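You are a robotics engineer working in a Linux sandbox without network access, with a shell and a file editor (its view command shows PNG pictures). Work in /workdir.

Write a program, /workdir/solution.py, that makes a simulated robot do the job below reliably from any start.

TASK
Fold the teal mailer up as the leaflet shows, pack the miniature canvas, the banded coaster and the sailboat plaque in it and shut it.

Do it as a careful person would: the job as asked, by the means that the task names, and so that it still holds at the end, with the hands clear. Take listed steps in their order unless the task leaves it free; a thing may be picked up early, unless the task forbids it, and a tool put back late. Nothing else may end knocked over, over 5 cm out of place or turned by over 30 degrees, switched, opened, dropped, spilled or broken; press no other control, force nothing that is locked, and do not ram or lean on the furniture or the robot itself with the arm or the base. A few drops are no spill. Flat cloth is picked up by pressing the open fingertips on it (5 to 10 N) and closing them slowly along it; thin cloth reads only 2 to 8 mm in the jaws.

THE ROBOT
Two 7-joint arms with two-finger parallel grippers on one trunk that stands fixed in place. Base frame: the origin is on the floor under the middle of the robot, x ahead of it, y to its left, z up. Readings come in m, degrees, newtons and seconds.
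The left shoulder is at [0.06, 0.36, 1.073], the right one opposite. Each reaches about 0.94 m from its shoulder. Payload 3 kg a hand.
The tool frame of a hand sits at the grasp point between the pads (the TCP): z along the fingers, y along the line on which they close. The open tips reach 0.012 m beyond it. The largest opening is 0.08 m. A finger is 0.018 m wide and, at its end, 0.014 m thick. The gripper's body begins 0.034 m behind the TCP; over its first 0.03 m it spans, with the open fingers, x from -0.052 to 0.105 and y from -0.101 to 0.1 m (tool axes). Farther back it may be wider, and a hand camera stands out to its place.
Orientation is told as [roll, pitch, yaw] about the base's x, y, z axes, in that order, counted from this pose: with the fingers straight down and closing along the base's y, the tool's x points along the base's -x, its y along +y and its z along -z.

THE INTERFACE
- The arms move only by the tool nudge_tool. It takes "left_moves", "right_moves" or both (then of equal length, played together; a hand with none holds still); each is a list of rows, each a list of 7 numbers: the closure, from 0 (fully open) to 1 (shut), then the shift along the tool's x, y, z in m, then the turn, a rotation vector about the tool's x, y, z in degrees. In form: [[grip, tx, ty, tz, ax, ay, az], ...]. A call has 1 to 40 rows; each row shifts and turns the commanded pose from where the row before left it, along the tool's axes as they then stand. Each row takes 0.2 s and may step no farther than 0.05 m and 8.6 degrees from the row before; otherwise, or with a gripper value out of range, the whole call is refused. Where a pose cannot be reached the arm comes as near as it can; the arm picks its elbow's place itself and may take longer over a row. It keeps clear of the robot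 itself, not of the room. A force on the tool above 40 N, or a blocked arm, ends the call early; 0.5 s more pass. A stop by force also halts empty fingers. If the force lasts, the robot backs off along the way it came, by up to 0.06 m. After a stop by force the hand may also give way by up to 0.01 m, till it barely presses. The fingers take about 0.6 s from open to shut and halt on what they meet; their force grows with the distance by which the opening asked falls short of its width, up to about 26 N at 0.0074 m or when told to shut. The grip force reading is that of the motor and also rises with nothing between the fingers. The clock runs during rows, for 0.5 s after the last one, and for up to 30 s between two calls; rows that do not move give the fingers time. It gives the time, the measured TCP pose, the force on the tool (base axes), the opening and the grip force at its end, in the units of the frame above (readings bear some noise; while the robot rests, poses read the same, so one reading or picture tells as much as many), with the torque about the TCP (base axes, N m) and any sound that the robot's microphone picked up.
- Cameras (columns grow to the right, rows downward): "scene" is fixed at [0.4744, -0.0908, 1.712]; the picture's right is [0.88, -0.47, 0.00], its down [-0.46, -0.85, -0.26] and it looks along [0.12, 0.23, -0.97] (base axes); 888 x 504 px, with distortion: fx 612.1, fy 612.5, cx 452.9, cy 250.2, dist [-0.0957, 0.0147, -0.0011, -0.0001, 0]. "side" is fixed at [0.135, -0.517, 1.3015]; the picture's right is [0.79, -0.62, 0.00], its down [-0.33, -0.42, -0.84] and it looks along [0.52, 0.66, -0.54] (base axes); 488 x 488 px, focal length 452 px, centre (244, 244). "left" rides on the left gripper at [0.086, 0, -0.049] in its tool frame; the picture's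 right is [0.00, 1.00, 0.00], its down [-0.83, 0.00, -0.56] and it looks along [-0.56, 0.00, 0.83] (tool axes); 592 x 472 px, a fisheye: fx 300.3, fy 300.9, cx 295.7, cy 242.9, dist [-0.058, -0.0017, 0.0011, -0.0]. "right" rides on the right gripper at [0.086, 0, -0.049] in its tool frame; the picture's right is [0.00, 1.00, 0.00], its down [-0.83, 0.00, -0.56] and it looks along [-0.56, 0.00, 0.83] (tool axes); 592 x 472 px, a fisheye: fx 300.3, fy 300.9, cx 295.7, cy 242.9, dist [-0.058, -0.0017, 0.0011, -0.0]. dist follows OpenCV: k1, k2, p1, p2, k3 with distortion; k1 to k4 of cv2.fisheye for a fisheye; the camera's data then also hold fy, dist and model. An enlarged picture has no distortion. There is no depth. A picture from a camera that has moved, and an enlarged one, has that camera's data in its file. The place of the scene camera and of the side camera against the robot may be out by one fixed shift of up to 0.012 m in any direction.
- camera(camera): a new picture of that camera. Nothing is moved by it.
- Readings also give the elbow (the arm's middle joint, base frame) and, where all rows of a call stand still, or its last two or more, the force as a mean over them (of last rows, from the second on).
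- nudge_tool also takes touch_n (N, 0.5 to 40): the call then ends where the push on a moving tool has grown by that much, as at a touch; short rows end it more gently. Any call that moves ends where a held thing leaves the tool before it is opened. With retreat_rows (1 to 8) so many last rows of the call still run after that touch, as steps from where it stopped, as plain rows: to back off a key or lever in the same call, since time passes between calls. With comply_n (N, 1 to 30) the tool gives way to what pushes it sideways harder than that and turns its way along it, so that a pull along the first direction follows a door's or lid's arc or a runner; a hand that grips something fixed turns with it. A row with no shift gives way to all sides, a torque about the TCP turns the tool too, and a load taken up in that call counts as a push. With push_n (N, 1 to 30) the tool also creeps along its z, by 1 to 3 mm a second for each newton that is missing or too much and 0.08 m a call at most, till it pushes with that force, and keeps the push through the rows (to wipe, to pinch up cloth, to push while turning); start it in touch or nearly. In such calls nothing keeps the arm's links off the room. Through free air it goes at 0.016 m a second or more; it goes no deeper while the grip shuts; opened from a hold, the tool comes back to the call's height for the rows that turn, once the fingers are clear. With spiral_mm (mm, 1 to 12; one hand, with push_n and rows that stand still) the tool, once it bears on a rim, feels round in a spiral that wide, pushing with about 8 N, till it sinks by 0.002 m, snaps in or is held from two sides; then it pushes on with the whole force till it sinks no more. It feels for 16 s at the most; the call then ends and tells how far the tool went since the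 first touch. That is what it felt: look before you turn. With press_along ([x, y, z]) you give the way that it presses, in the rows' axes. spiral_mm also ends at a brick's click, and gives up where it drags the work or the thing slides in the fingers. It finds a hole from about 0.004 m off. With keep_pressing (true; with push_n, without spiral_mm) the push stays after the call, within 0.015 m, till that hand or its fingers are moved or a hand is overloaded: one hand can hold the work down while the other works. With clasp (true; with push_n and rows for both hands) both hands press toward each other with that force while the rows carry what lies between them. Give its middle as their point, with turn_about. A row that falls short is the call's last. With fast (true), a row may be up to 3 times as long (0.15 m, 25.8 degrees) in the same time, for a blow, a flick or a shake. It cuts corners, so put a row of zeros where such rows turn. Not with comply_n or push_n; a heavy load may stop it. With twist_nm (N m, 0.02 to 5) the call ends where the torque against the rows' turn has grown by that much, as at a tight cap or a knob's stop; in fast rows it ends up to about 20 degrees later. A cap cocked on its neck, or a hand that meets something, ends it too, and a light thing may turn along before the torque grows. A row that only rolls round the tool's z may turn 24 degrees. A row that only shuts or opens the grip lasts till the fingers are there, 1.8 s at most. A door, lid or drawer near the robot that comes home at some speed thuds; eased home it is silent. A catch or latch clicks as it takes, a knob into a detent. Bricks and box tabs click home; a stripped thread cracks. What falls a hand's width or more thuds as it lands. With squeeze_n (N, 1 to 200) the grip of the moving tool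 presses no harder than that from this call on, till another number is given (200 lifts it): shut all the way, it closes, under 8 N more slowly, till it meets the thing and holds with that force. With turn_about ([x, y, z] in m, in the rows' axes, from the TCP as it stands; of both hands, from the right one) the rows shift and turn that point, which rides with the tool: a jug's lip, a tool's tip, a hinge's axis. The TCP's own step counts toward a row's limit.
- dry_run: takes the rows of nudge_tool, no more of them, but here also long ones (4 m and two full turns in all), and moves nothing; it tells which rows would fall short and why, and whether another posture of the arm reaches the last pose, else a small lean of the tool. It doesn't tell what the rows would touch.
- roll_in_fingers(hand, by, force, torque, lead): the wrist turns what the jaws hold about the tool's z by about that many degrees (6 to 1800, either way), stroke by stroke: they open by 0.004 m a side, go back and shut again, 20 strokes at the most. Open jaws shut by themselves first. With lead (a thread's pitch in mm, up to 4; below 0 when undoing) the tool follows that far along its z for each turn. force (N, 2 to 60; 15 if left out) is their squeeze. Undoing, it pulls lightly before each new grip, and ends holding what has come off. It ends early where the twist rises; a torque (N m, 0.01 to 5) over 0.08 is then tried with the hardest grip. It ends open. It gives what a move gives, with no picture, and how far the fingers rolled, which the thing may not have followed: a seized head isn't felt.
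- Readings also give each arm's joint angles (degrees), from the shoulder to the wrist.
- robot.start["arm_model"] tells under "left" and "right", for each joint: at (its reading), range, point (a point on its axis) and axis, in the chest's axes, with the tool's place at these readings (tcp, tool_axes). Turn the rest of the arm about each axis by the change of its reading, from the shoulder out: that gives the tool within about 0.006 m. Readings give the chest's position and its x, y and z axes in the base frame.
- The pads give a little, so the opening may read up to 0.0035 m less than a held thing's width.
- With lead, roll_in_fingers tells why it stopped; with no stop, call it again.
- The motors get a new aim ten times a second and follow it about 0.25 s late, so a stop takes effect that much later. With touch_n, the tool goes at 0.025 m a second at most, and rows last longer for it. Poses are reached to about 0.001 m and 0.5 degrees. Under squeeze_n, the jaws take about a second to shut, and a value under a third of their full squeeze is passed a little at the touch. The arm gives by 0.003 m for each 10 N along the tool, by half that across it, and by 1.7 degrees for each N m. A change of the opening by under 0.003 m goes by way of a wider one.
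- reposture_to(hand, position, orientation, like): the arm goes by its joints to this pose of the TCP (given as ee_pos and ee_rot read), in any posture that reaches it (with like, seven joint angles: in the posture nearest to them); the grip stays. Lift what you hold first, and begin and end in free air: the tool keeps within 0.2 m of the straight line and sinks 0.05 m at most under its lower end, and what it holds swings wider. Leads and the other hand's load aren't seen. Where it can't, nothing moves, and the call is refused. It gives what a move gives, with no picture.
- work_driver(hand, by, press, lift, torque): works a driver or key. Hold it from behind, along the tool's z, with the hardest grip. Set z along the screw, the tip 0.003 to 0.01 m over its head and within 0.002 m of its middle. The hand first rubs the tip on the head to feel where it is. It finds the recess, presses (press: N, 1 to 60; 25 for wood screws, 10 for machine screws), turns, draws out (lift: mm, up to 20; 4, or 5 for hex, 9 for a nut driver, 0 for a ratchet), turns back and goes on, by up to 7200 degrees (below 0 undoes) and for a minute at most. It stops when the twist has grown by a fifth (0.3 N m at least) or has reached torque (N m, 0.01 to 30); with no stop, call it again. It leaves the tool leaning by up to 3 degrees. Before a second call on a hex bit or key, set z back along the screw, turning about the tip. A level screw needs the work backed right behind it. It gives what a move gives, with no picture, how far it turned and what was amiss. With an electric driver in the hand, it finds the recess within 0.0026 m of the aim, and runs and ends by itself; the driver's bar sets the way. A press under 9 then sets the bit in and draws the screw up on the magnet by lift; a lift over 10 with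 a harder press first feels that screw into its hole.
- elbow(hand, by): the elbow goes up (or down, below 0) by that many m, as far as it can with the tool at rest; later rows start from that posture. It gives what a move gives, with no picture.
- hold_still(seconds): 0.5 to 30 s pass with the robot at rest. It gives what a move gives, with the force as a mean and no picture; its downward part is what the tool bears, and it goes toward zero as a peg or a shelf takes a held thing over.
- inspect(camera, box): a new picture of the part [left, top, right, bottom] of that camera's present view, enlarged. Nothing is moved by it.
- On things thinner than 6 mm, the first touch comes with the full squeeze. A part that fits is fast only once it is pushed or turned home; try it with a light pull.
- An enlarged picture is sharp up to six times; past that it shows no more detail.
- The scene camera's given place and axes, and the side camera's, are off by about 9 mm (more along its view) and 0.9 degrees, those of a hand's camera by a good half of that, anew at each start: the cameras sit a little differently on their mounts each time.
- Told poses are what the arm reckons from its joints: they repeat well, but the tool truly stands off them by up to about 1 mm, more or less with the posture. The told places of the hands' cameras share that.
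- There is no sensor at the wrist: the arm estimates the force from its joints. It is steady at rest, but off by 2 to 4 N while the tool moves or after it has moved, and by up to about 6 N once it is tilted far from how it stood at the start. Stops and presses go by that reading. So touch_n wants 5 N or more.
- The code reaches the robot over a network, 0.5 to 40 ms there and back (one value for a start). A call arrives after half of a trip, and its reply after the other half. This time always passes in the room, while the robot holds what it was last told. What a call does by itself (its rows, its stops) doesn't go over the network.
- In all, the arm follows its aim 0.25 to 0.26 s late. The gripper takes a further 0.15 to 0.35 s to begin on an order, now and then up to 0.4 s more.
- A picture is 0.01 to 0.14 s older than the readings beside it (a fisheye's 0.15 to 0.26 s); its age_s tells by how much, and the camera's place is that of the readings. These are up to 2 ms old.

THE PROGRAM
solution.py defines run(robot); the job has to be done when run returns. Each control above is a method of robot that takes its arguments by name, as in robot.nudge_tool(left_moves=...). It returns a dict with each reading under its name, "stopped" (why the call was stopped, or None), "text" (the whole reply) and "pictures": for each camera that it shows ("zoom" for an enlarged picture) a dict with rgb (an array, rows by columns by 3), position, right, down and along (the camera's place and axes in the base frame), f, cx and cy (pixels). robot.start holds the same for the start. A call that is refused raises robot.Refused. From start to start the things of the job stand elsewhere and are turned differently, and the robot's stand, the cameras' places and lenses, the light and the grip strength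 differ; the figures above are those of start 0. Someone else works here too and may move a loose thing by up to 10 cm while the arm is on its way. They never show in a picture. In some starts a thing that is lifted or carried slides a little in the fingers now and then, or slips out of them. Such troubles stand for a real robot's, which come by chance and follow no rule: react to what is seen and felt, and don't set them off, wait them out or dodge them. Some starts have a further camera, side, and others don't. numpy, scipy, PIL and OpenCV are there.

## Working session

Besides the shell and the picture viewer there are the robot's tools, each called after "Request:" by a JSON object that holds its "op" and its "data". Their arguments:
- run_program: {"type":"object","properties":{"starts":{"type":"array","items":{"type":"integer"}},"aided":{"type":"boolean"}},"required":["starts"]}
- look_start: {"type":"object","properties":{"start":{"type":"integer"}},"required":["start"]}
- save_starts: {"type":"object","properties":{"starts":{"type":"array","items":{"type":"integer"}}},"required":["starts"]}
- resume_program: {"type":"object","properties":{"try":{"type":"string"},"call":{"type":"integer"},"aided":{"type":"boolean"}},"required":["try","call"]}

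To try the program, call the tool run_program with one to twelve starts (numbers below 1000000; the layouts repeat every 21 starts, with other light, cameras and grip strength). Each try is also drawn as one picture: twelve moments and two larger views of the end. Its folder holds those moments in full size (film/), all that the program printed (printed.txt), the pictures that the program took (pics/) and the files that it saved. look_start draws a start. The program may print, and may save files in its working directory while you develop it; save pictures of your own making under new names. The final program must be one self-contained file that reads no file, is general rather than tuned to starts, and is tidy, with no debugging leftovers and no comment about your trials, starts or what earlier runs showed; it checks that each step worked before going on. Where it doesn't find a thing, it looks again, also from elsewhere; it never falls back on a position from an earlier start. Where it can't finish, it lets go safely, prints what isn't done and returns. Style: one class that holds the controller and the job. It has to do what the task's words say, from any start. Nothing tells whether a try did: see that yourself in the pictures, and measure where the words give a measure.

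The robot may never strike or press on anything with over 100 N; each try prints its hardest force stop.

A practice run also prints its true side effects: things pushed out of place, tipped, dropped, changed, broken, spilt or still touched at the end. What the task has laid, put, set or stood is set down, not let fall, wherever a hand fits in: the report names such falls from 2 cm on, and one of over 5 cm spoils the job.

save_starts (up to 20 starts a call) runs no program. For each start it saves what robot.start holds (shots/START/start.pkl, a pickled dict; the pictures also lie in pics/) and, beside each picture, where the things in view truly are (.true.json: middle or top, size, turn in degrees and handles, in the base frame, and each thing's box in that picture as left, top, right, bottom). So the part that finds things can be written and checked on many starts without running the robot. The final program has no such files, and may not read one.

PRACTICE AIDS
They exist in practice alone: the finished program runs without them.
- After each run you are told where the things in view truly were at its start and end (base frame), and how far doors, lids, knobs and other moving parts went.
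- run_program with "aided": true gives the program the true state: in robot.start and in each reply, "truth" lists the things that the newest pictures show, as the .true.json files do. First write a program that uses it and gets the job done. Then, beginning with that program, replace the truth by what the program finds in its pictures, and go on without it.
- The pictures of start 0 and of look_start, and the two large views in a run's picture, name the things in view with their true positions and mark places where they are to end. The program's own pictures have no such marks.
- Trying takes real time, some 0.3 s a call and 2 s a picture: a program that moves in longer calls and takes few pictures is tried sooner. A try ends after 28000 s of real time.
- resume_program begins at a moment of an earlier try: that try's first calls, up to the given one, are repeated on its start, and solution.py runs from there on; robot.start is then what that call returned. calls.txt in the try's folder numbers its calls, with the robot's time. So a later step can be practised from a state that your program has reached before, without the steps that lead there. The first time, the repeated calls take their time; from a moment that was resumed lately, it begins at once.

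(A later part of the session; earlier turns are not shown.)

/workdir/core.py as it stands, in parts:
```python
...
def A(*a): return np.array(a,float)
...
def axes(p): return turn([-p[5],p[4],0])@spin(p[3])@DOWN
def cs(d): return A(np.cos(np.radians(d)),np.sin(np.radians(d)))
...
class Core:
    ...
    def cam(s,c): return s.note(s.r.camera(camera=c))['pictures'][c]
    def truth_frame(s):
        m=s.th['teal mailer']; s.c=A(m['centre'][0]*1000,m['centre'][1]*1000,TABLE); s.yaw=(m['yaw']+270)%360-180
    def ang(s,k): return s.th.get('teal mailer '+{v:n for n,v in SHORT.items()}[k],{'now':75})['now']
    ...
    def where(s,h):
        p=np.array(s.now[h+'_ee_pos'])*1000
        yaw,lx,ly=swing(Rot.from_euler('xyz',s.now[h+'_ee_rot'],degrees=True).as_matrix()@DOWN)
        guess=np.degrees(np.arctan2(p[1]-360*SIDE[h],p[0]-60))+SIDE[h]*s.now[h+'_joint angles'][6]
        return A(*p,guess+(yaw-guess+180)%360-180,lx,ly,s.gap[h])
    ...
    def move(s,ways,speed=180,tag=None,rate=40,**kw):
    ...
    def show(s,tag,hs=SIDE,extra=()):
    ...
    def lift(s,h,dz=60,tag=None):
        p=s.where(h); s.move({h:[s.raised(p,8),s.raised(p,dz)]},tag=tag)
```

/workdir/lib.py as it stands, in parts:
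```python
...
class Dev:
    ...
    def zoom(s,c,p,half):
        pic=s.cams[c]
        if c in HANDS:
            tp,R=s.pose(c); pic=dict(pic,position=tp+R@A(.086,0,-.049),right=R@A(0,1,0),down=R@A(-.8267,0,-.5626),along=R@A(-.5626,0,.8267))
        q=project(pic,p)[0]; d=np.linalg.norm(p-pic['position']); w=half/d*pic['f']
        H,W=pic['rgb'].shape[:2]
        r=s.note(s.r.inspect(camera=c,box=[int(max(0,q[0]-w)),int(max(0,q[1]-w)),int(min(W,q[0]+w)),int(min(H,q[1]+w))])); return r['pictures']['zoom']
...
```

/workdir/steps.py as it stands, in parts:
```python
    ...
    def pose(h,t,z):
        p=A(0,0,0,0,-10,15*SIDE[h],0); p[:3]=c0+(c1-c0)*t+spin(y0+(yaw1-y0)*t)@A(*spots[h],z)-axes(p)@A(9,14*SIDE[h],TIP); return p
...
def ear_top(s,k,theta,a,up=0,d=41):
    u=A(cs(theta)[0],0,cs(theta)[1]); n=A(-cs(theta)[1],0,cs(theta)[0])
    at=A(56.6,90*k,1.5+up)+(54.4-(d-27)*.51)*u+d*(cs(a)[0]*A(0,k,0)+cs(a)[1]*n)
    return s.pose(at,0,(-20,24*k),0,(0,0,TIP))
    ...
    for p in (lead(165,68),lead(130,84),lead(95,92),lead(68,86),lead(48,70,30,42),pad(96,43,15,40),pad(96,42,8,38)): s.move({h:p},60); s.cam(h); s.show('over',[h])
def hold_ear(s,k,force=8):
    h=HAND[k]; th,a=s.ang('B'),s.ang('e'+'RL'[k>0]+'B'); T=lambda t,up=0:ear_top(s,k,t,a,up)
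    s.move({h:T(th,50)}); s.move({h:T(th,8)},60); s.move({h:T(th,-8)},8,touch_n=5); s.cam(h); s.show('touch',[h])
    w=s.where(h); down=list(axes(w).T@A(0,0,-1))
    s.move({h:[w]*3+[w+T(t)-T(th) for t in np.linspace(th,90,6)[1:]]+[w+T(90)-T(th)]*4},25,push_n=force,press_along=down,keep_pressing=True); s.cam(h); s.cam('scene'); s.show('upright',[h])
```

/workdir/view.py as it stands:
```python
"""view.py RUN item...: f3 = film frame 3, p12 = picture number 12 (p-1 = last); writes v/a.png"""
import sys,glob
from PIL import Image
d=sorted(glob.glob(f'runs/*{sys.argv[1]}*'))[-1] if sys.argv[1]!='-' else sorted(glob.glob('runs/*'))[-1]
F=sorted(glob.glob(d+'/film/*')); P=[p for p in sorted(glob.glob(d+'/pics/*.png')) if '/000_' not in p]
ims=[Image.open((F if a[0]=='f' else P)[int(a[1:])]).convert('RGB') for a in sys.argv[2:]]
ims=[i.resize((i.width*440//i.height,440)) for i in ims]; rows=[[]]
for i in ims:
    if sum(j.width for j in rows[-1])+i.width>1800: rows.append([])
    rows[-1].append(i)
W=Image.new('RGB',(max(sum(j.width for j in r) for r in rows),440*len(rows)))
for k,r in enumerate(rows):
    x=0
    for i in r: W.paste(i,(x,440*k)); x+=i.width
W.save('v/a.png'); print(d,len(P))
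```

Request:
{"op": "resume_program", "data": {"try": "054_start11", "call": 84, "aided": true}}

```text
start 11: the program ran to its end; ended at 183 s after 43 calls; force stops 0; side effects: mailer left back ear is still touched; mailer right side is still touched; mailer right inner is still touched; picture: runs/060_start11/film.png
truly, at the start (base frame, m): teal mailer middle [0.391, 0.138, 0.741], turned -91.0 degrees; miniature canvas middle [0.67, -0.128, 0.748], turned -156.0 degrees; teal mailer inside top [0.395, 0.138, 0.743], turned -91.0 degrees; banded coaster middle [0.64, -0.042, 0.748], turned 84.0 degrees; sailboat plaque middle [0.455, -0.146, 0.749], turned 91.0 degrees; teal mailer left back ear middle [0.478, 0.251, 0.741], turned to 0.0 degrees (shut 90.0, open 0.0); teal mailer left lid wing middle [0.564, 0.238, 0.741], turned to 0.0 degrees (shut 90.0, open 0.0); teal mailer left wall top middle [0.394, 0.293, 0.741], turned to 0.0 degrees (shut 90.0, open 0.0); teal mailer left outer wall middle [0.394, 0.261, 0.741], turned to -0.0 degrees (shut 90.0, open 0.0); teal mailer left inner wall middle [0.395, 0.325, 0.741], turned to 0.0 degrees (shut 90.0, open 0.0); teal mailer back wall middle [0.476, 0.136, 0.741], turned to -0.0 degrees (shut 90.0, open 0.0); teal mailer lid middle [0.56, 0.134, 0.741], turned to -0.0 degrees (shut 90.0, open 0.0); holed disc middle [0.535, 0.459, 0.75], turned -90.0 degrees; teal mailer tuck flap middle [0.64, 0.132, 0.741], turned to -0.0 degrees (shut 90.0, open 0.0); top knob middle [0.37, 0.464, 0.76], turned -90.0 degrees; teal mailer left front ear middle [0.309, 0.255, 0.741], turned to -0.0 degrees (shut 90.0, open 0.0)
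truly, at the end (base frame, m): teal mailer middle [0.467, 0.145, 0.741], turned -87.0 degrees; miniature canvas middle [0.67, -0.128, 0.748], turned -156.0 degrees; teal mailer inside top [0.471, 0.145, 0.743], turned -87.0 degrees; banded coaster middle [0.64, -0.042, 0.748], turned 84.0 degrees; sailboat plaque middle [0.451, -0.089, 0.749], turned 90.0 degrees; teal mailer right wall top middle [0.472, 0.05, 0.802], turned to 40.2 degrees (shut 90.0, open 0.0); teal mailer right inner wall middle [0.471, 0.077, 0.792], turned to 80.5 degrees (shut 90.0, open 0.0); teal mailer right outer wall middle [0.472, 0.05, 0.771], turned to 86.6 degrees (shut 90.0, open 0.0); teal mailer left back ear middle [0.496, 0.247, 0.769], turned to 64.2 degrees (shut 90.0, open 0.0); teal mailer right front ear middle [0.438, 0.053, 0.771], turned to 89.0 degrees (shut 90.0, open 0.0); teal mailer right back ear middle [0.503, 0.056, 0.769], turned to 89.4 degrees (shut 90.0, open 0.0); teal mailer left outer wall middle [0.461, 0.267, 0.741], turned to 0.0 degrees (shut 90.0, open 0.0); teal mailer left front ear middle [0.427, 0.241, 0.771], turned to 69.9 degrees (shut 90.0, open 0.0); teal mailer left lid wing middle [0.514, 0.25, 0.855], turned to -0.0 degrees (shut 90.0, open 0.0); teal mailer left wall top middle [0.46, 0.299, 0.742], turned to 0.9 degrees (shut 90.0, open 0.0); teal mailer right lid wing middle [0.525, 0.044, 0.855], turned to -2.2 degrees (shut 90.0, open 0.0)
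truly, parts that move: teal mailer left back ear turns from 90 (shut) to 0 (open) degrees: 0 at the start, 0 to 64.8 on the way, 64.2 at the end; teal mailer left lid wing turns from 90 (shut) to 0 (open) degrees: 0 at the start, 0 to 0 on the way, -0 at the end; teal mailer left wall top turns from 90 (shut) to 0 (open) degrees: 0 at the start, -0.6 to 1.2 on the way, 0.9 at the end; teal mailer left outer wall turns from 90 (shut) to 0 (open) degrees: -0 at the start, -0 to 14 on the way, 0 at the end; teal mailer left inner wall turns from 90 (shut) to 0 (open) degrees: 0 at the start, 0 to 0.6 on the way, 0.6 at the end; teal mailer back wall turns from 90 (shut) to 0 (open) degrees: -0 at the start, -0 to 68.3 on the way, 65.5 at the end; teal mailer lid turns from 90 (shut) to 0 (open) degrees: -0 at the start, -0 to 2.1 on the way, 2.1 at the end; teal mailer tuck flap turns from 90 (shut) to 0 (open) degrees: -0 at the start, -0 to -0 on the way, -0 at the end
[144] pinch |L [-66 55 35] F[-1 -2 0] op2.8 q[ 26 16 4 148 135 9 -192] | F=76 B=68 eLF=70 eLB=65 eRF=71 M[1, 2, 2] 2/0
[145] rolled |L [-56 65 46] F[-2 -2 2] op2.8 q[ 3 13 14 153 87 28 -155] | F=88 Lo=14 M[2, 4, 27] 0/15
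[147] at |R [ -1 -177 90] F[-1 2 -1] op59.6 q[-49 68 66 143 -3 1 -3] | eRB=66 M[1, 5, 27] 0/15
[148] pinch |R [ 0 -178 90] F[-2 3 -2] op2.8 q[-49 68 66 143 -3 1 -3] | Ro=2 Rt=7 Ri=8 M[2, 4, 27] 0/15
[157] raised |L [-56 54 35] F[-3 3 1] op2.8 |R [ 0 -93 103] F[-1 -2 6] op2.8 | F=90 Lo=1 Ro=89 Rt=4 Ri=-1 eRF=89 eRB=89 M[0, 0, 1] 0/0
[160] free |L [-56 52 36] F[-1 0 1] op2.8 q[ 12 15 16 153 72 13 -132] |R [ -1 -186 111] F[-2 1 -2] op49.6 q[-35 35 64 143 12 7 7] | Ro=46 Ri=1 eRF=86 eRB=66 M[1, -3, 2] 0/0
[163] over |R [ 1 -199 49] F[-2 -1 -1] op49.6 | B=66 M[0, 0, 2] 0/0
[164] over |R [ 0 -164 63] F[-2 -1 -3] op49.6 | Ro=64 Rt=6 eRF=88 eRB=77 M[0, 0, 2] 0/0
[166] over |R [ 2 -128 73] F[-1 0 -3] op49.3 | Ro=87 eRF=89 eRB=88 M[0, 0, 2] 0/0
[167] over |R [ 2 -103 67] F[ 0 -4 -1] op49.0 | Ro=90 Rt=33 Ri=12 eRB=94 M[0, 2, 2] 0/0
[168] over |R [ 1 -77 54] F[ 0 -3 3] op42.0 | Rt=55 Ri=35 eRB=100 M[0, 2, 2] 1/0
[170] over |R [ -1 -76 47] F[-1 0 1] op40.6 | Ro=88 Rt=40 Ri=75 eRB=90 M[0, 1, 2] 0/0
[171] None |R [ 0 -76 46] F[-1 2 1] op51.8 err[-0.2 0.5 0.9 0.2 0.5 -2.6] | eRB=88 M[0, 1, 2] 0/0 stopped in row 1 (right hand): the held thing left the tool; the commanded pose is now the measured one
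[171] over |R [ 0 -76 46] F[-1 2 1] op51.8 | M[0, 1, 2] 0/0
[173] free |L [-66 54 109] F[ 0 -1 0] op39.8 |R [ 0 -77 46] F[-2 0 2] op37.8 | F=86 Rt=30 Ri=92 lid=2 M[-2, 3, 1] 1/0
[179] touch |L [ 43 108 62] F[-1 -2 2] op0.0 | Rt=35 Ri=85 M[-1, -1, 1] 0/0
[183] upright |L [ 19 108 47] F[-3 -1 9] op0.0 | Rt=40 Ri=80 wR=-2 M[-1, -1, 1] 0/0
[183] all |L [ 19 108 47] F[-3 -1 9] op0.0 |R [ 0 -80 47] F[-1 0 1] op37.8 | M[-1, -1, 1] 0/0
```

```bash
cd /workdir; tail -1 runs/060_start11/calls.txt; cat > solution.py <<'EOF'
import sys; sys.path.insert(0,'/workdir')
from steps import *
@guarded
def run(s):
    s.cam('scene'); s.cam('left'); s.cam('right'); s.truth_frame(); k=-1; h,o=R,L; s.joints=False; s.show('start')
    pad=lambda y,z,lean,gap:s.pose((0,y*k,z),0,(-6,lean*k),gap,(0,k*gap/2,TIP))
    for p in (pad(96,34,4,32),pad(96,28,0,24),pad(96,26,0,17),pad(95,26,0,12),s.pose((0,90*k,26),0,(-6,0),0)): s.move({h:[p,p]},40); s.cam(h); s.cam(o); s.show('fork',[h])
    s.move({h:pad(100,26,0,24)}); s.cam(h); s.show('open'); s.lift(h,60); s.cam(h); s.show('up'); s.lift(o,60); s.cam(h); s.cam('scene'); s.show('free')
EOF
```

```text
127 183.1 s camera
```

Request:
{"op": "resume_program", "data": {"try": "060_start11", "call": 127, "aided": true}}

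```text
start 11: the program ran to its end; ended at 195 s after 25 calls; force stops 0; side effects: mailer right side is still touched; mailer right inner is still touched; picture: runs/061_start11/film.png
truly, at the start (base frame, m): teal mailer middle [0.391, 0.138, 0.741], turned -91.0 degrees; miniature canvas middle [0.67, -0.128, 0.748], turned -156.0 degrees; teal mailer inside top [0.395, 0.138, 0.743], turned -91.0 degrees; banded coaster middle [0.64, -0.042, 0.748], turned 84.0 degrees; sailboat plaque middle [0.455, -0.146, 0.749], turned 91.0 degrees; teal mailer left back ear middle [0.478, 0.251, 0.741], turned to 0.0 degrees (shut 90.0, open 0.0); teal mailer left lid wing middle [0.564, 0.238, 0.741], turned to 0.0 degrees (shut 90.0, open 0.0); teal mailer left wall top middle [0.394, 0.293, 0.741], turned to 0.0 degrees (shut 90.0, open 0.0); teal mailer left outer wall middle [0.394, 0.261, 0.741], turned to -0.0 degrees (shut 90.0, open 0.0); teal mailer left inner wall middle [0.395, 0.325, 0.741], turned to 0.0 degrees (shut 90.0, open 0.0); teal mailer back wall middle [0.476, 0.136, 0.741], turned to -0.0 degrees (shut 90.0, open 0.0); teal mailer lid middle [0.56, 0.134, 0.741], turned to -0.0 degrees (shut 90.0, open 0.0); holed disc middle [0.535, 0.459, 0.75], turned -90.0 degrees; teal mailer tuck flap middle [0.64, 0.132, 0.741], turned to -0.0 degrees (shut 90.0, open 0.0); top knob middle [0.37, 0.464, 0.76], turned -90.0 degrees; teal mailer left front ear middle [0.309, 0.255, 0.741], turned to -0.0 degrees (shut 90.0, open 0.0)
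truly, at the end (base frame, m): teal mailer middle [0.462, 0.136, 0.769], turned -86.0 degrees; miniature canvas middle [0.67, -0.128, 0.748], turned -156.0 degrees; banded coaster middle [0.64, -0.042, 0.748], turned 84.0 degrees; sailboat plaque middle [0.451, -0.089, 0.749], turned 90.0 degrees; teal mailer right wall top middle [0.477, 0.052, 0.843], turned to 38.7 degrees (shut 90.0, open 0.0); teal mailer right inner wall middle [0.473, 0.07, 0.822], turned to 102.5 degrees (shut 90.0, open 0.0); teal mailer right outer wall middle [0.472, 0.047, 0.812], turned to 86.1 degrees (shut 90.0, open 0.0); teal mailer right front ear middle [0.438, 0.05, 0.817], turned to 88.9 degrees (shut 90.0, open 0.0); teal mailer left lid wing middle [0.537, 0.258, 0.854], turned to -0.0 degrees (shut 90.0, open 0.0); teal mailer left back ear middle [0.496, 0.241, 0.777], turned to 64.8 degrees (shut 90.0, open 0.0); teal mailer left front ear middle [0.425, 0.236, 0.789], turned to 69.8 degrees (shut 90.0, open 0.0); teal mailer right lid wing middle [0.55, 0.055, 0.885], turned to -1.3 degrees (shut 90.0, open 0.0); teal mailer left outer wall middle [0.454, 0.257, 0.753], turned to 4.0 degrees (shut 90.0, open 0.0); teal mailer front wall middle [0.408, 0.138, 0.806], turned to 84.6 degrees (shut 90.0, open 0.0); teal mailer left wall top middle [0.453, 0.289, 0.75], turned to 2.1 degrees (shut 90.0, open 0.0); teal mailer back wall middle [0.525, 0.143, 0.788], turned to 84.5 degrees (shut 90.0, open 0.0)
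truly, parts that move: teal mailer left back ear turns from 90 (shut) to 0 (open) degrees: 0 at the start, 0 to 66.5 on the way, 64.8 at the end; teal mailer left lid wing turns from 90 (shut) to 0 (open) degrees: 0 at the start, 0 to 0 on the way, -0 at the end; teal mailer left wall top turns from 90 (shut) to 0 (open) degrees: 0 at the start, -0.6 to 2.1 on the way, 2.1 at the end; teal mailer left outer wall turns from 90 (shut) to 0 (open) degrees: -0 at the start, -0 to 14.6 on the way, 4 at the end; teal mailer left inner wall turns from 90 (shut) to 0 (open) degrees: 0 at the start, 0 to 0.6 on the way, 0.5 at the end; teal mailer back wall turns from 90 (shut) to 0 (open) degrees: -0 at the start, -0 to 91.4 on the way, 84.5 at the end; teal mailer lid turns from 90 (shut) to 0 (open) degrees: -0 at the start, -0 to 2.1 on the way, 2.1 at the end; teal mailer tuck flap turns from 90 (shut) to 0 (open) degrees: -0 at the start, -0 to -0 on the way, -0 at the end
[183] start |L [ 21 109 47] F[-3 -1 9] op0.0 |R [ 1 -79 47] F[-1 0 1] op37.8 | Ro=87 Rt=40 Ri=80 eLF=70 eLB=64 eRF=89 eRB=89 wR=-2 M[0, 0, 1] 0/0
[185] fork |R [ 0 -79 35] F[-1 2 2] op31.9 | F=85 Ro=90 Rt=51 Ri=90 M[1, 0, 1] 0/0
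[186] fork |R [ 0 -84 28] F[-1 1 1] op24.1 | B=91 Rt=53 Ri=108 eLB=66 M[1, 1, 1] 0/0
[188] fork |R [ 0 -88 26] F[0 2 1] op17.4 | Ri=116 eLB=64 M[1, -1, 1] 0/0
[189] fork |R [ 0 -90 25] F[0 1 0] op12.6 | Ri=122 M[0, -1, 2] 0/0
[191] fork |R [ 0 -91 26] F[ 0 -2 0] op8.7 | Rt=57 M[1, -1, 2] 0/0
[192] open |L [ 21 109 46] F[-2 0 7] op0.0 |R [ -1 -87 26] F[-1 2 1] op23.8 | Rt=51 Ri=112 M[1, 0, 1] -1/0
[193] up |L [ 20 108 43] F[-2 -1 7] op0.0 |R [ -1 -87 86] F[-2 -1 0] op24.1 | Lo=15 Ro=86 Rt=39 Ri=104 M[0, -15, 25] 2/15
[194] free |L [ 20 109 100] F[-1 -1 -1] op0.0 |R [ -1 -87 86] F[-1 0 -1] op24.1 | B=84 Lo=4 Lt=2 M[-5, -9, 29] 1/12
```

```bash
cd /workdir; tail -26 runs/061_start11/calls.txt | tr '\n' ';'; cat > solution.py <<'EOF'
import sys; sys.path.insert(0,'/workdir')
from steps import *
@guarded
def run(s):
    s.cam('scene'); s.cam('left'); s.cam('right'); s.truth_frame(); k=-1; h,o=R,L; s.joints=False; s.show('start')
    P=lambda z,gap:s.pose((0,90*k,z),0,(-3,0),gap)
    s.move({h:[P(26,0)]*5},squeeze_n=6); s.cam(h); s.show('shut',[h])
    for z in (23,20,17,14): r=s.move({h:P(z,0)},10,touch_n=25); s.cam(h); s.cam(o); s.show('down',[h]); print(r['text'][:80] if r['stopped'] else '')
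    s.move({h:P(20,24)}); s.cam(h); s.show('open',[h]); s.r.inspect(camera=h,box=[200,150,400,400])
EOF
```

```text
127 183.1 s camera;128 183.1 s camera;129 183.1 s camera;130 183.1 s camera;131 184.7 s nudge_tool;132 184.7 s camera;133 184.8 s camera;134 186.4 s nudge_tool;135 186.4 s camera;136 186.4 s camera;137 187.9 s nudge_tool;138 187.9 s camera;139 187.9 s camera;140 189.3 s nudge_tool;141 189.3 s camera;142 189.3 s camera;143 190.8 s nudge_tool;144 190.8 s camera;145 190.8 s camera;146 192.1 s nudge_tool;147 192.1 s camera;148 193.4 s nudge_tool;149 193.4 s camera;150 194.5 s nudge_tool;151 194.5 s camera;152 194.5 s camera;
```

Request:
{"op": "resume_program", "data": {"try": "061_start11", "call": 142, "aided": true}}

```text
start 11: the program ran to its end; ended at 196 s after 20 calls; force stops 0; side effects: mailer left back ear is still touched; mailer right inner is still touched; mailer right roll is still touched; picture: runs/062_start11/film.png
truly, at the start (base frame, m): teal mailer middle [0.391, 0.138, 0.741], turned -91.0 degrees; miniature canvas middle [0.67, -0.128, 0.748], turned -156.0 degrees; teal mailer inside top [0.395, 0.138, 0.743], turned -91.0 degrees; banded coaster middle [0.64, -0.042, 0.748], turned 84.0 degrees; sailboat plaque middle [0.455, -0.146, 0.749], turned 91.0 degrees; teal mailer left back ear middle [0.478, 0.251, 0.741], turned to 0.0 degrees (shut 90.0, open 0.0); teal mailer left lid wing middle [0.564, 0.238, 0.741], turned to 0.0 degrees (shut 90.0, open 0.0); teal mailer left wall top middle [0.394, 0.293, 0.741], turned to 0.0 degrees (shut 90.0, open 0.0); teal mailer left outer wall middle [0.394, 0.261, 0.741], turned to -0.0 degrees (shut 90.0, open 0.0); teal mailer left inner wall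 middle [0.395, 0.325, 0.741], turned to 0.0 degrees (shut 90.0, open 0.0); teal mailer back wall middle [0.476, 0.136, 0.741], turned to -0.0 degrees (shut 90.0, open 0.0); teal mailer lid middle [0.56, 0.134, 0.741], turned to -0.0 degrees (shut 90.0, open 0.0); holed disc middle [0.535, 0.459, 0.75], turned -90.0 degrees; teal mailer tuck flap middle [0.64, 0.132, 0.741], turned to -0.0 degrees (shut 90.0, open 0.0); top knob middle [0.37, 0.464, 0.76], turned -90.0 degrees; teal mailer left front ear middle [0.309, 0.255, 0.741], turned to -0.0 degrees (shut 90.0, open 0.0)
truly, at the end (base frame, m): teal mailer middle [0.468, 0.143, 0.741], turned -87.0 degrees; miniature canvas middle [0.67, -0.128, 0.748], turned -156.0 degrees; teal mailer inside top [0.472, 0.143, 0.743], turned -87.0 degrees; banded coaster middle [0.64, -0.042, 0.748], turned 84.0 degrees; sailboat plaque middle [0.451, -0.089, 0.749], turned 90.0 degrees; teal mailer right outer wall middle [0.472, 0.05, 0.771], turned to 90.4 degrees (shut 90.0, open 0.0); teal mailer right inner wall middle [0.472, 0.063, 0.773], turned to 92.9 degrees (shut 90.0, open 0.0); teal mailer right wall top middle [0.472, 0.054, 0.8], turned to 74.8 degrees (shut 90.0, open 0.0); teal mailer right front ear middle [0.438, 0.052, 0.771], turned to 90.0 degrees (shut 90.0, open 0.0); teal mailer left back ear middle [0.496, 0.246, 0.769], turned to 63.5 degrees (shut 90.0, open 0.0); teal mailer left outer wall middle [0.462, 0.265, 0.742], turned to 0.4 degrees (shut 90.0, open 0.0); teal mailer left front ear middle [0.427, 0.24, 0.771], turned to 69.9 degrees (shut 90.0, open 0.0); teal mailer left wall top middle [0.46, 0.298, 0.742], turned to 0.9 degrees (shut 90.0, open 0.0); teal mailer left lid wing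 middle [0.515, 0.249, 0.855], turned to -0.0 degrees (shut 90.0, open 0.0); teal mailer left inner wall middle [0.459, 0.329, 0.743], turned to 0.5 degrees (shut 90.0, open 0.0); teal mailer right lid wing middle [0.525, 0.042, 0.855], turned to -1.3 degrees (shut 90.0, open 0.0)
truly, parts that move: teal mailer left back ear turns from 90 (shut) to 0 (open) degrees: 0 at the start, 0 to 66.5 on the way, 63.5 at the end; teal mailer left lid wing turns from 90 (shut) to 0 (open) degrees: 0 at the start, 0 to 0 on the way, -0 at the end; teal mailer left wall top turns from 90 (shut) to 0 (open) degrees: 0 at the start, 0 to 0.9 on the way, 0.9 at the end; teal mailer left outer wall turns from 90 (shut) to 0 (open) degrees: -0 at the start, -0 to 0.4 on the way, 0.4 at the end; teal mailer left inner wall turns from 90 (shut) to 0 (open) degrees: 0 at the start, 0 to 0.5 on the way, 0.5 at the end; teal mailer back wall turns from 90 (shut) to 0 (open) degrees: -0 at the start, -0 to -0 on the way, -0 at the end; teal mailer lid turns from 90 (shut) to 0 (open) degrees: -0 at the start, -0 to -0 on the way, -0 at the end; teal mailer tuck flap turns from 90 (shut) to 0 (open) degrees: -0 at the start, -0 to -0 on the way, -0 at the end
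[189] start |L [ 21 110 46] F[-1 -2 7] op0.0 |R [ 0 -89 25] F[0 1 0] op12.6 | Ro=90 Rt=52 Ri=122 eLF=70 eLB=63 eRF=90 wR=-3 M[0, 0, 2] 0/0
[191] shut |R [ 0 -90 26] F[0 2 0] op11.2 | Rt=54 M[1, -1, 2] 0/0
[192] down |R [ 0 -90 25] F[-1 1 5] op10.9 | M[1, -1, 1] 0/0

[193] down |R [ 1 -90 21] F[-2 -3 8] op10.6 | Rt=55 M[1, -1, 1] 0/0

[194] down |R [ 1 -90 19] F[-2 -3 11] op10.4 | M[1, -1, 1] 0/0

[195] down |R [ 0 -90 18] F[-2 -4 19] op10.6 | Rt=58 Ri=119 M[1, -1, 1] 0/0

[196] open |R [ 0 -88 17] F[ 2 0 12] op24.6 | Rt=75 Ri=93 wR=-1 M[1, -1, 1] 0/0
```

```bash
cd /workdir; ls runs/062_start11/pics | grep png | tr '\n' ' '; tail -21 runs/062_start11/calls.txt | tr '\n' ';'; python3 view.py 062 p-4 p-3 p-2 p-1
```

```text
174_left.png 175_scene.png 176_left.png 177_right.png 179_right.png 181_right.png 182_left.png 184_right.png 185_left.png 187_right.png 188_left.png 190_right.png 191_left.png 193_right.png 194_zoom.png 142 189.3 s camera;143 189.3 s camera;144 189.3 s camera;145 189.4 s camera;146 190.9 s nudge_tool;147 190.9 s camera;148 191.8 s nudge_tool;149 191.8 s camera;150 191.8 s camera;151 192.9 s nudge_tool;152 192.9 s camera;153 192.9 s camera;154 194.1 s nudge_tool;155 194.1 s camera;156 194.1 s camera;157 195.2 s nudge_tool;158 195.2 s camera;159 195.2 s camera;160 196.4 s nudge_tool;161 196.4 s camera;162 196.4 s inspect;runs/062_start11 15
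```

View /workdir/v/a.png

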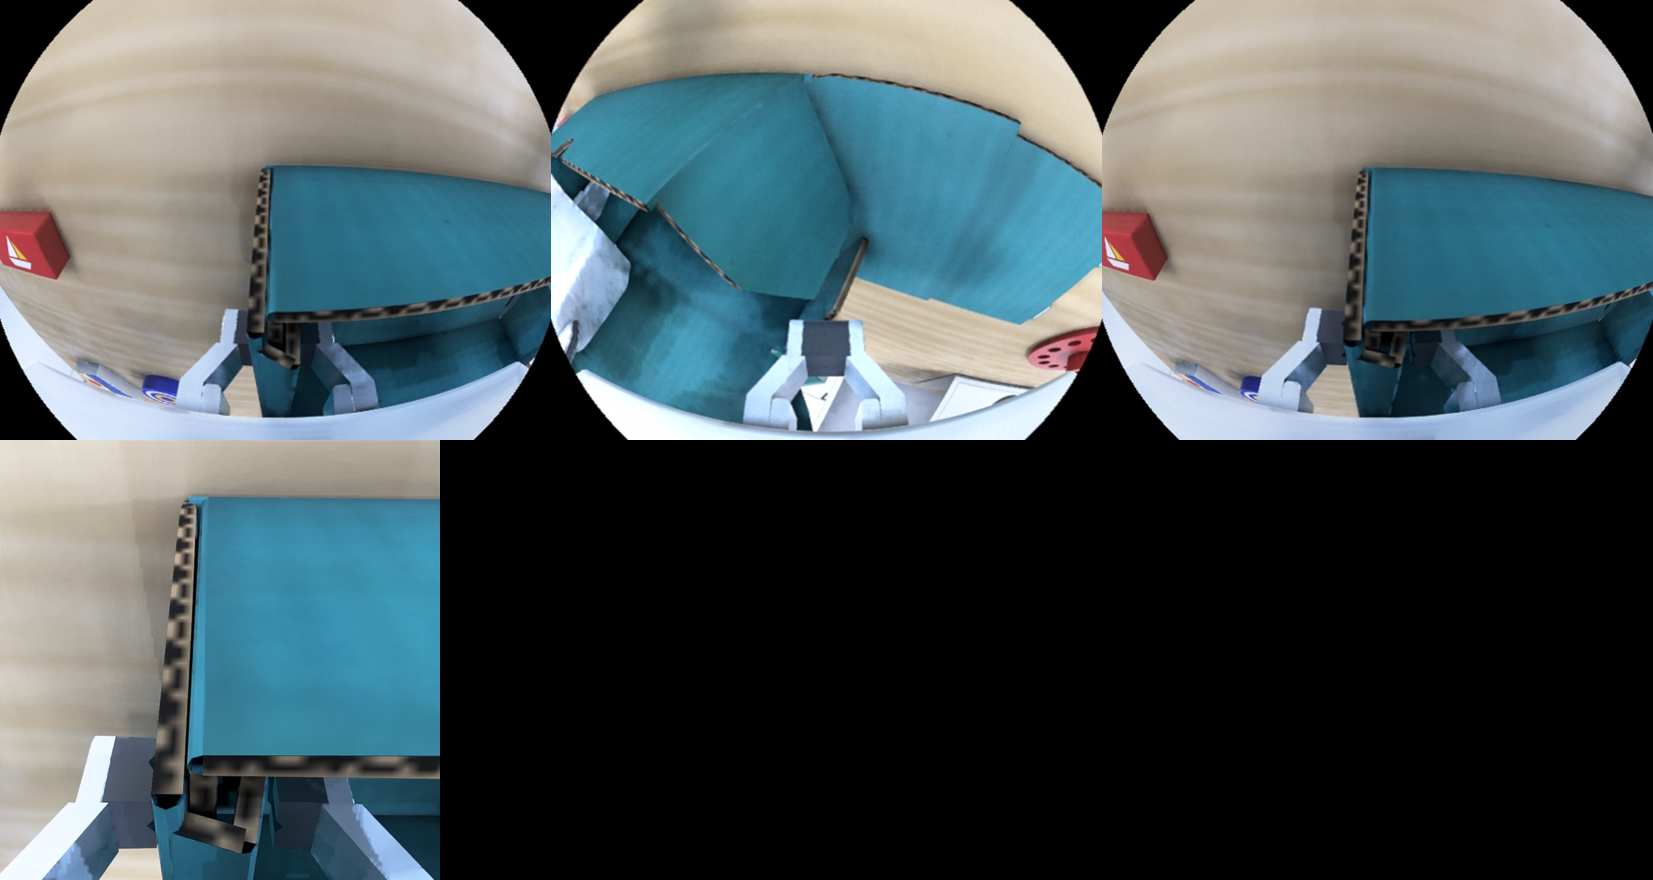

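```bash
cd /workdir; cat > solution.py <<'EOF'
import sys; sys.path.insert(0,'/workdir')
from steps import *
@guarded
def run(s):
    s.cam('scene'); s.cam('left'); s.cam('right'); s.truth_frame(); k=-1; h,o=R,L; s.joints=False; s.show('start')
    P=lambda z,gap:s.pose((0,90*k,z),0,(-3,0),gap)
    s.move({h:[P(19,12.5)]*4},squeeze_n=200); s.cam(h); s.show('narrow',[h])
    for f in (8,15,25): s.move({h:[s.where(h)]*8},push_n=f,tag='push'); s.cam(h); s.show('down',[h])
    s.move({h:[P(19,0)]*4}); s.cam(h); s.show('shut',[h])
    s.move({h:P(22,30)}); s.cam(h); s.show('open',[h]); s.r.inspect(camera=h,box=[200,150,400,400])
EOF
```

```text
(no output)
```

Request:
{"op": "resume_program", "data": {"try": "061_start11", "call": 142, "aided": true}}

```text
start 11: the program ran to its end; ended at 200 s after 16 calls; force stops 0; side effects: mailer left back ear is still touched; mailer right inner is still touched; mailer right roll is still touched; picture: runs/063_start11/film.png
truly, at the start (base frame, m): teal mailer middle [0.391, 0.138, 0.741], turned -91.0 degrees; miniature canvas middle [0.67, -0.128, 0.748], turned -156.0 degrees; teal mailer inside top [0.395, 0.138, 0.743], turned -91.0 degrees; banded coaster middle [0.64, -0.042, 0.748], turned 84.0 degrees; sailboat plaque middle [0.455, -0.146, 0.749], turned 91.0 degrees; teal mailer left back ear middle [0.478, 0.251, 0.741], turned to 0.0 degrees (shut 90.0, open 0.0); teal mailer left lid wing middle [0.564, 0.238, 0.741], turned to 0.0 degrees (shut 90.0, open 0.0); teal mailer left wall top middle [0.394, 0.293, 0.741], turned to 0.0 degrees (shut 90.0, open 0.0); teal mailer left outer wall middle [0.394, 0.261, 0.741], turned to -0.0 degrees (shut 90.0, open 0.0); teal mailer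 left inner wall middle [0.395, 0.325, 0.741], turned to 0.0 degrees (shut 90.0, open 0.0); teal mailer back wall middle [0.476, 0.136, 0.741], turned to -0.0 degrees (shut 90.0, open 0.0); teal mailer lid middle [0.56, 0.134, 0.741], turned to -0.0 degrees (shut 90.0, open 0.0); holed disc middle [0.535, 0.459, 0.75], turned -90.0 degrees; teal mailer tuck flap middle [0.64, 0.132, 0.741], turned to -0.0 degrees (shut 90.0, open 0.0); top knob middle [0.37, 0.464, 0.76], turned -90.0 degrees; teal mailer left front ear middle [0.309, 0.255, 0.741], turned to -0.0 degrees (shut 90.0, open 0.0)
truly, at the end (base frame, m): teal mailer middle [0.469, 0.144, 0.741], turned -87.0 degrees; miniature canvas middle [0.67, -0.128, 0.748], turned -156.0 degrees; teal mailer inside top [0.473, 0.144, 0.743], turned -87.0 degrees; banded coaster middle [0.64, -0.042, 0.748], turned 84.0 degrees; sailboat plaque middle [0.451, -0.089, 0.749], turned 90.0 degrees; teal mailer right outer wall middle [0.474, 0.05, 0.771], turned to 90.0 degrees (shut 90.0, open 0.0); teal mailer right inner wall middle [0.473, 0.063, 0.774], turned to 98.0 degrees (shut 90.0, open 0.0); teal mailer right wall top middle [0.474, 0.054, 0.801], turned to 68.6 degrees (shut 90.0, open 0.0); teal mailer right front ear middle [0.439, 0.052, 0.771], turned to 89.6 degrees (shut 90.0, open 0.0); teal mailer left back ear middle [0.497, 0.246, 0.769], turned to 64.5 degrees (shut 90.0, open 0.0); teal mailer left outer wall middle [0.462, 0.266, 0.742], turned to 0.2 degrees (shut 90.0, open 0.0); teal mailer left front ear middle [0.428, 0.24, 0.771], turned to 69.9 degrees (shut 90.0, open 0.0); teal mailer left wall top middle [0.461, 0.298, 0.742], turned to 0.9 degrees (shut 90.0, open 0.0); teal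 mailer left lid wing middle [0.515, 0.249, 0.855], turned to -0.0 degrees (shut 90.0, open 0.0); teal mailer left inner wall middle [0.459, 0.33, 0.743], turned to 0.5 degrees (shut 90.0, open 0.0); teal mailer right lid wing middle [0.526, 0.043, 0.855], turned to -1.1 degrees (shut 90.0, open 0.0)
truly, parts that move: teal mailer left back ear turns from 90 (shut) to 0 (open) degrees: 0 at the start, 0 to 64.6 on the way, 64.5 at the end; teal mailer left lid wing turns from 90 (shut) to 0 (open) degrees: 0 at the start, 0 to 0 on the way, -0 at the end; teal mailer left wall top turns from 90 (shut) to 0 (open) degrees: 0 at the start, 0 to 0.9 on the way, 0.9 at the end; teal mailer left outer wall turns from 90 (shut) to 0 (open) degrees: -0 at the start, -0 to 0.2 on the way, 0.2 at the end; teal mailer left inner wall turns from 90 (shut) to 0 (open) degrees: 0 at the start, 0 to 0.5 on the way, 0.5 at the end; teal mailer back wall turns from 90 (shut) to 0 (open) degrees: -0 at the start, -0 to -0 on the way, -0 at the end; teal mailer lid turns from 90 (shut) to 0 (open) degrees: -0 at the start, -0 to -0 on the way, -0 at the end; teal mailer tuck flap turns from 90 (shut) to 0 (open) degrees: -0 at the start, -0 to -0 on the way, -0 at the end
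[189] start |L [ 21 110 46] F[-1 -2 7] op0.0 |R [ -1 -89 25] F[0 1 0] op12.6 | Ro=90 Rt=52 Ri=122 eLF=70 eLB=63 eRF=90 wR=-3 M[0, 0, 2] 0/0
[191] narrow |R [ 0 -89 19] F[1 3 1] op12.6 | M[1, -1, 2] 0/0
[193] push |R [ 0 -89 19] F[-3 2 7] op12.6 | Rt=54 M[1, -1, 1] 0/0
[193] down |R [ 0 -89 19] F[-3 2 7] op12.6 | M[1, -1, 1] 0/0
[195] push |R [ 0 -89 18] F[-5 0 14] op12.9 | Rt=59 Ri=115 M[1, -1, 1] 0/0
[195] down |R [ 0 -89 18] F[-5 0 14] op12.9 | M[1, -1, 1] 0/0
[198] push |R [ 1 -89 17] F[-9 -4 26] op13.7 | Rt=71 Ri=104 wR=-1 M[1, -1, 1] 0/0
[198] down |R [ 1 -89 17] F[-9 -4 26] op13.7 | M[1, -1, 1] 0/0
[199] shut |R [ 1 -90 17] F[-3 -2 21] op9.0 | Rt=69 Ri=111 M[2, 0, 1] 0/0
[200] open |R [ 1 -90 17] F[ 2 -1 12] op30.2 | Ri=98 M[2, 0, 1] 0/0
```

```bash
cd /workdir; cat > solution.py <<'EOF'
import sys; sys.path.insert(0,'/workdir')
from steps import *
@guarded
def run(s):
    s.cam('scene'); s.cam('left'); s.cam('right'); s.truth_frame(); k=-1; h,o=R,L; s.joints=False; s.show('start')
    P=lambda z,gap:s.pose((0,90*k,z),0,(-3,0),gap)
    s.move({h:[P(19,12.5)]*2}); s.move({h:[P(19,0)]*5}); s.cam(h); s.show('shut',[h])
    for f,q in ((15,200),(25,200),(25,16),(25,11),(25,7),(25,4)): r=s.move({h:[s.where(h)]*10},push_n=f,squeeze_n=q,tag='push'); s.cam(h); s.show('down',[h]); print(r['right_gripper_force'],s.ang('Rt'),s.ang('Ri'))
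    s.r.inspect(camera=h,box=[230,200,380,400])
    s.move({h:P(22,30)}); s.cam(h); s.show('open',[h]); s.r.inspect(camera=h,box=[230,200,380,400])
EOF
```

```text
(no output)
```

Request:
{"op": "resume_program", "data": {"try": "061_start11", "call": 142, "aided": true}}

```text
start 11: the program ran to its end; ended at 209 s after 22 calls; force stops 0; side effects: mailer left back ear is still touched; mailer right inner is still touched; mailer right roll is still touched; picture: runs/064_start11/film.png
truly, at the start (base frame, m): teal mailer middle [0.391, 0.138, 0.741], turned -91.0 degrees; miniature canvas middle [0.67, -0.128, 0.748], turned -156.0 degrees; teal mailer inside top [0.395, 0.138, 0.743], turned -91.0 degrees; banded coaster middle [0.64, -0.042, 0.748], turned 84.0 degrees; sailboat plaque middle [0.455, -0.146, 0.749], turned 91.0 degrees; teal mailer left back ear middle [0.478, 0.251, 0.741], turned to 0.0 degrees (shut 90.0, open 0.0); teal mailer left lid wing middle [0.564, 0.238, 0.741], turned to 0.0 degrees (shut 90.0, open 0.0); teal mailer left wall top middle [0.394, 0.293, 0.741], turned to 0.0 degrees (shut 90.0, open 0.0); teal mailer left outer wall middle [0.394, 0.261, 0.741], turned to -0.0 degrees (shut 90.0, open 0.0); teal mailer left inner wall middle [0.395, 0.325, 0.741], turned to 0.0 degrees (shut 90.0, open 0.0); teal mailer back wall middle [0.476, 0.136, 0.741], turned to -0.0 degrees (shut 90.0, open 0.0); teal mailer lid middle [0.56, 0.134, 0.741], turned to -0.0 degrees (shut 90.0, open 0.0); holed disc middle [0.535, 0.459, 0.75], turned -90.0 degrees; teal mailer tuck flap middle [0.64, 0.132, 0.741], turned to -0.0 degrees (shut 90.0, open 0.0); top knob middle [0.37, 0.464, 0.76], turned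 -90.0 degrees; teal mailer left front ear middle [0.309, 0.255, 0.741], turned to -0.0 degrees (shut 90.0, open 0.0)
truly, at the end (base frame, m): teal mailer middle [0.47, 0.145, 0.741], turned -87.0 degrees; miniature canvas middle [0.67, -0.128, 0.748], turned -156.0 degrees; teal mailer inside top [0.474, 0.145, 0.743], turned -87.0 degrees; banded coaster middle [0.64, -0.042, 0.748], turned 84.0 degrees; sailboat plaque middle [0.451, -0.089, 0.749], turned 90.0 degrees; teal mailer right outer wall middle [0.475, 0.051, 0.771], turned to 89.9 degrees (shut 90.0, open 0.0); teal mailer right inner wall middle [0.474, 0.064, 0.774], turned to 98.3 degrees (shut 90.0, open 0.0); teal mailer right wall top middle [0.475, 0.055, 0.801], turned to 69.3 degrees (shut 90.0, open 0.0); teal mailer right front ear middle [0.44, 0.053, 0.771], turned to 89.5 degrees (shut 90.0, open 0.0); teal mailer left back ear middle [0.497, 0.246, 0.769], turned to 67.2 degrees (shut 90.0, open 0.0); teal mailer left outer wall middle [0.463, 0.267, 0.742], turned to 0.3 degrees (shut 90.0, open 0.0); teal mailer left front ear middle [0.428, 0.241, 0.771], turned to 69.9 degrees (shut 90.0, open 0.0); teal mailer left wall top middle [0.461, 0.299, 0.742], turned to 0.9 degrees (shut 90.0, open 0.0); teal mailer left lid wing middle [0.515, 0.251, 0.855], turned to -0.0 degrees (shut 90.0, open 0.0); teal mailer left inner wall middle [0.459, 0.331, 0.743], turned to 0.5 degrees (shut 90.0, open 0.0); teal mailer right lid wing middle [0.527, 0.044, 0.855], turned to -1.1 degrees (shut 90.0, open 0.0)
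truly, parts that move: teal mailer left back ear turns from 90 (shut) to 0 (open) degrees: 0 at the start, 0 to 67.3 on the way, 67.2 at the end; teal mailer left lid wing turns from 90 (shut) to 0 (open) degrees: 0 at the start, 0 to 0 on the way, -0 at the end; teal mailer left wall top turns from 90 (shut) to 0 (open) degrees: 0 at the start, 0 to 0.9 on the way, 0.9 at the end; teal mailer left outer wall turns from 90 (shut) to 0 (open) degrees: -0 at the start, -0 to 0.3 on the way, 0.3 at the end; teal mailer left inner wall turns from 90 (shut) to 0 (open) degrees: 0 at the start, 0 to 0.5 on the way, 0.5 at the end; teal mailer back wall turns from 90 (shut) to 0 (open) degrees: -0 at the start, -0 to -0 on the way, -0 at the end; teal mailer lid turns from 90 (shut) to 0 (open) degrees: -0 at the start, -0 to -0 on the way, -0 at the end; teal mailer tuck flap turns from 90 (shut) to 0 (open) degrees: -0 at the start, -0 to -0 on the way, -0 at the end
[189] start |L [ 21 110 46] F[-1 -2 7] op0.0 |R [ -1 -89 25] F[0 1 0] op12.6 | Ro=90 Rt=52 Ri=122 eLF=70 eLB=63 eRF=90 wR=-3 M[0, 0, 2] 0/0
[192] shut |R [ 0 -90 19] F[-1 2 0] op8.7 | Rt=58 M[1, 0, 2] 0/0
[195] push |R [ 1 -90 19] F[-5 -2 15] op8.7 | Rt=59 eLB=66 M[2, 0, 1] 0/0
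[195] down |R [ 1 -90 19] F[-5 -2 15] op8.7 | M[2, 0, 1] 0/0
30.2 59.1 120.4
[197] push |R [ 1 -90 18] F[-6 -5 22] op8.7 | Ri=120 M[2, 0, 1] 0/0
[197] down |R [ 1 -90 18] F[-6 -5 22] op8.7 | M[2, 0, 1] 0/0
29.9 59.9 119.6
[200] push |R [ 1 -90 18] F[-5 -5 22] op9.0 | Rt=61 M[2, 0, 1] 0/0
[200] down |R [ 1 -90 18] F[-5 -5 22] op9.0 | M[2, 0, 1] 0/0
15.7 61.1 118.5
[202] push |R [ 2 -90 18] F[-6 -6 25] op9.0 | Rt=64 Ri=116 M[2, 0, 1] 0/0
[202] down |R [ 2 -90 18] F[-6 -6 25] op9.0 | M[2, 0, 1] 0/0
12.5 64.2 115.6
[205] push |R [ 2 -89 17] F[-6 -6 24] op9.5 | Rt=69 Ri=111 wR=-1 M[2, 0, 1] 0/0
[205] down |R [ 2 -89 17] F[-6 -6 24] op9.5 | M[2, 0, 1] 0/0
7.3 68.9 110.9
[208] push |R [ 2 -89 17] F[-7 -4 24] op9.8 | Ri=109 eLB=67 M[2, 1, 1] 0/0
[208] down |R [ 2 -89 17] F[-7 -4 24] op9.8 | M[2, 1, 1] 0/0
4.6 70.1 109.0
[209] open |R [ 2 -90 17] F[ 4 1 13] op30.0 | Ri=98 M[3, 1, 1] 0/0
```

```bash
cd /workdir; python3 - <<'EOF'
from PIL import Image
import glob
f=sorted(glob.glob('runs/064*/pics/*zoom.png')); ims=[Image.open(x).convert('RGB') for x in f]; print([i.size for i in ims])
W=Image.new('RGB',(sum(i.width for i in ims),ims[0].height)); x=0
for i in ims: W.paste(i,(x,0)); x+=i.width
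W.save('v/a.png')
EOF
```

```text
[(592, 592), (592, 592)]
```

View /workdir/v/a.png

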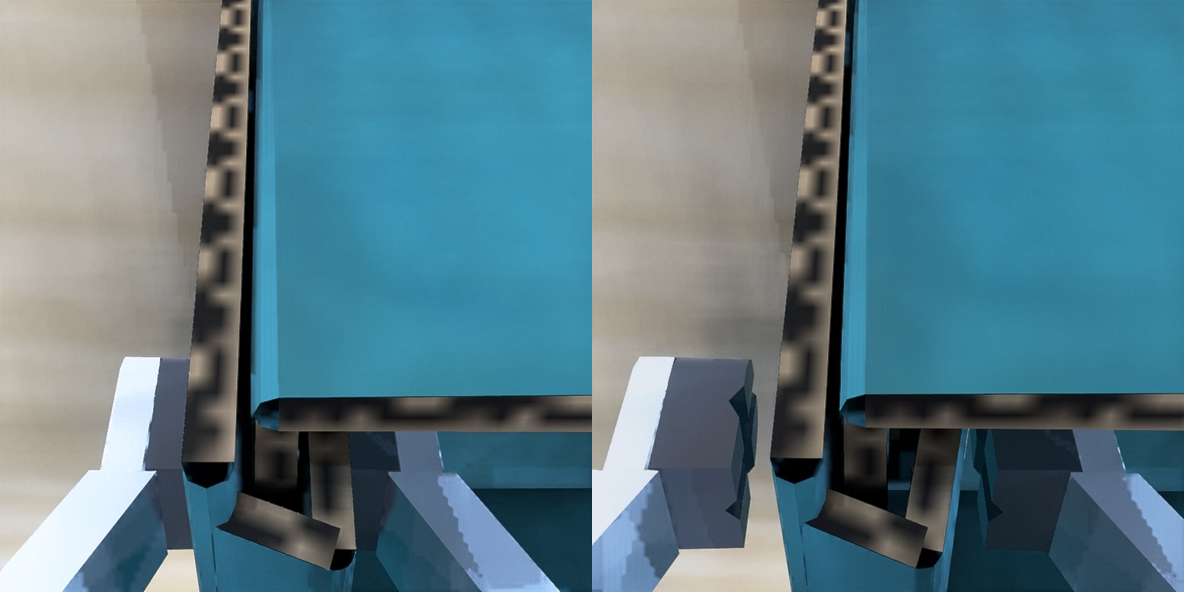

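```bash
cd /workdir; python3 - <<'EOF'
t=open('steps.py').read()
i=t.index('def hold_ear'); j=t.index('\n',t.index("s.show('upright'"))
t=t[:i]+'''def ear_top(s,k,e,theta,a,up=0,d=41):
    u=A(e*cs(theta)[0],0,cs(theta)[1]); n=A(-e*cs(theta)[1],0,cs(theta)[0])
    at=A(56.6*e,90*k,1.5+up)+(54.4-(d-27)*.51)*u+d*(cs(a)[0]*A(0,k,0)+cs(a)[1]*n)
    return s.pose(at,0,(-10-10*e,24*k),0,(0,0,TIP))
def hold_ear(s,k,e=1,force=8,d=41,up=50):
    h=HAND[k]; w='FB'[e>0]; th,a=s.ang(w),s.ang('e'+'RL'[k>0]+w); T=lambda t,up=0:ear_top(s,k,e,t,a,up,d)
    s.move({h:[T(th,up),T(th,8)]},100); s.move({h:T(th,-8)},8,touch_n=5); s.cam(h); s.show('touch',[h])
    w=s.where(h); down=list(axes(w).T@A(0,0,-1))
    s.move({h:[w]*3+[w+T(t)-T(th) for t in np.linspace(th,90,6)[1:]]+[w+T(90)-T(th)]*4},25,push_n=force,press_along=down,keep_pressing=True); s.cam(h); s.cam('scene'); s.show('upright',[h])'''+t[j:]
open('steps.py','w').write(t)
EOF
cat > solution.py <<'EOF'
import sys; sys.path.insert(0,'/workdir')
from steps import *
@guarded
def run(s):
    s.cam('scene'); s.cam('left'); s.cam('right'); s.truth_frame(); k=-1; h,o=R,L; s.joints=False; s.show('start')
    P=lambda z,gap:s.pose((0,90*k,z),0,(-3,0),gap)
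    s.move({h:[P(19,12.5)]*2}); s.move({h:[P(19,0)]*6},squeeze_n=12); s.cam(h); s.show('shut',[h])
    s.lift(o,30); s.cam(o); s.cam('scene'); s.show('off'); print(s.ang('F'),s.ang('B'))
    hold_ear(s,1,-1,12,up=30); print(s.ang('F'),s.ang('B'))
    for f,q in ((15,12),(22,7),(22,4)): r=s.move({h:[s.where(h)]*10},push_n=f,squeeze_n=q,tag='push'); s.cam(h); s.show('down',[h]); print(r['right_gripper_force'],s.ang('Rt'),s.ang('Ri'))
    s.r.inspect(camera=h,box=[230,200,380,400])
    s.move({h:P(22,30)}); s.cam(h); s.show('open',[h]); s.r.inspect(camera=h,box=[230,200,380,400])
EOF
```

```text
(no output)
```

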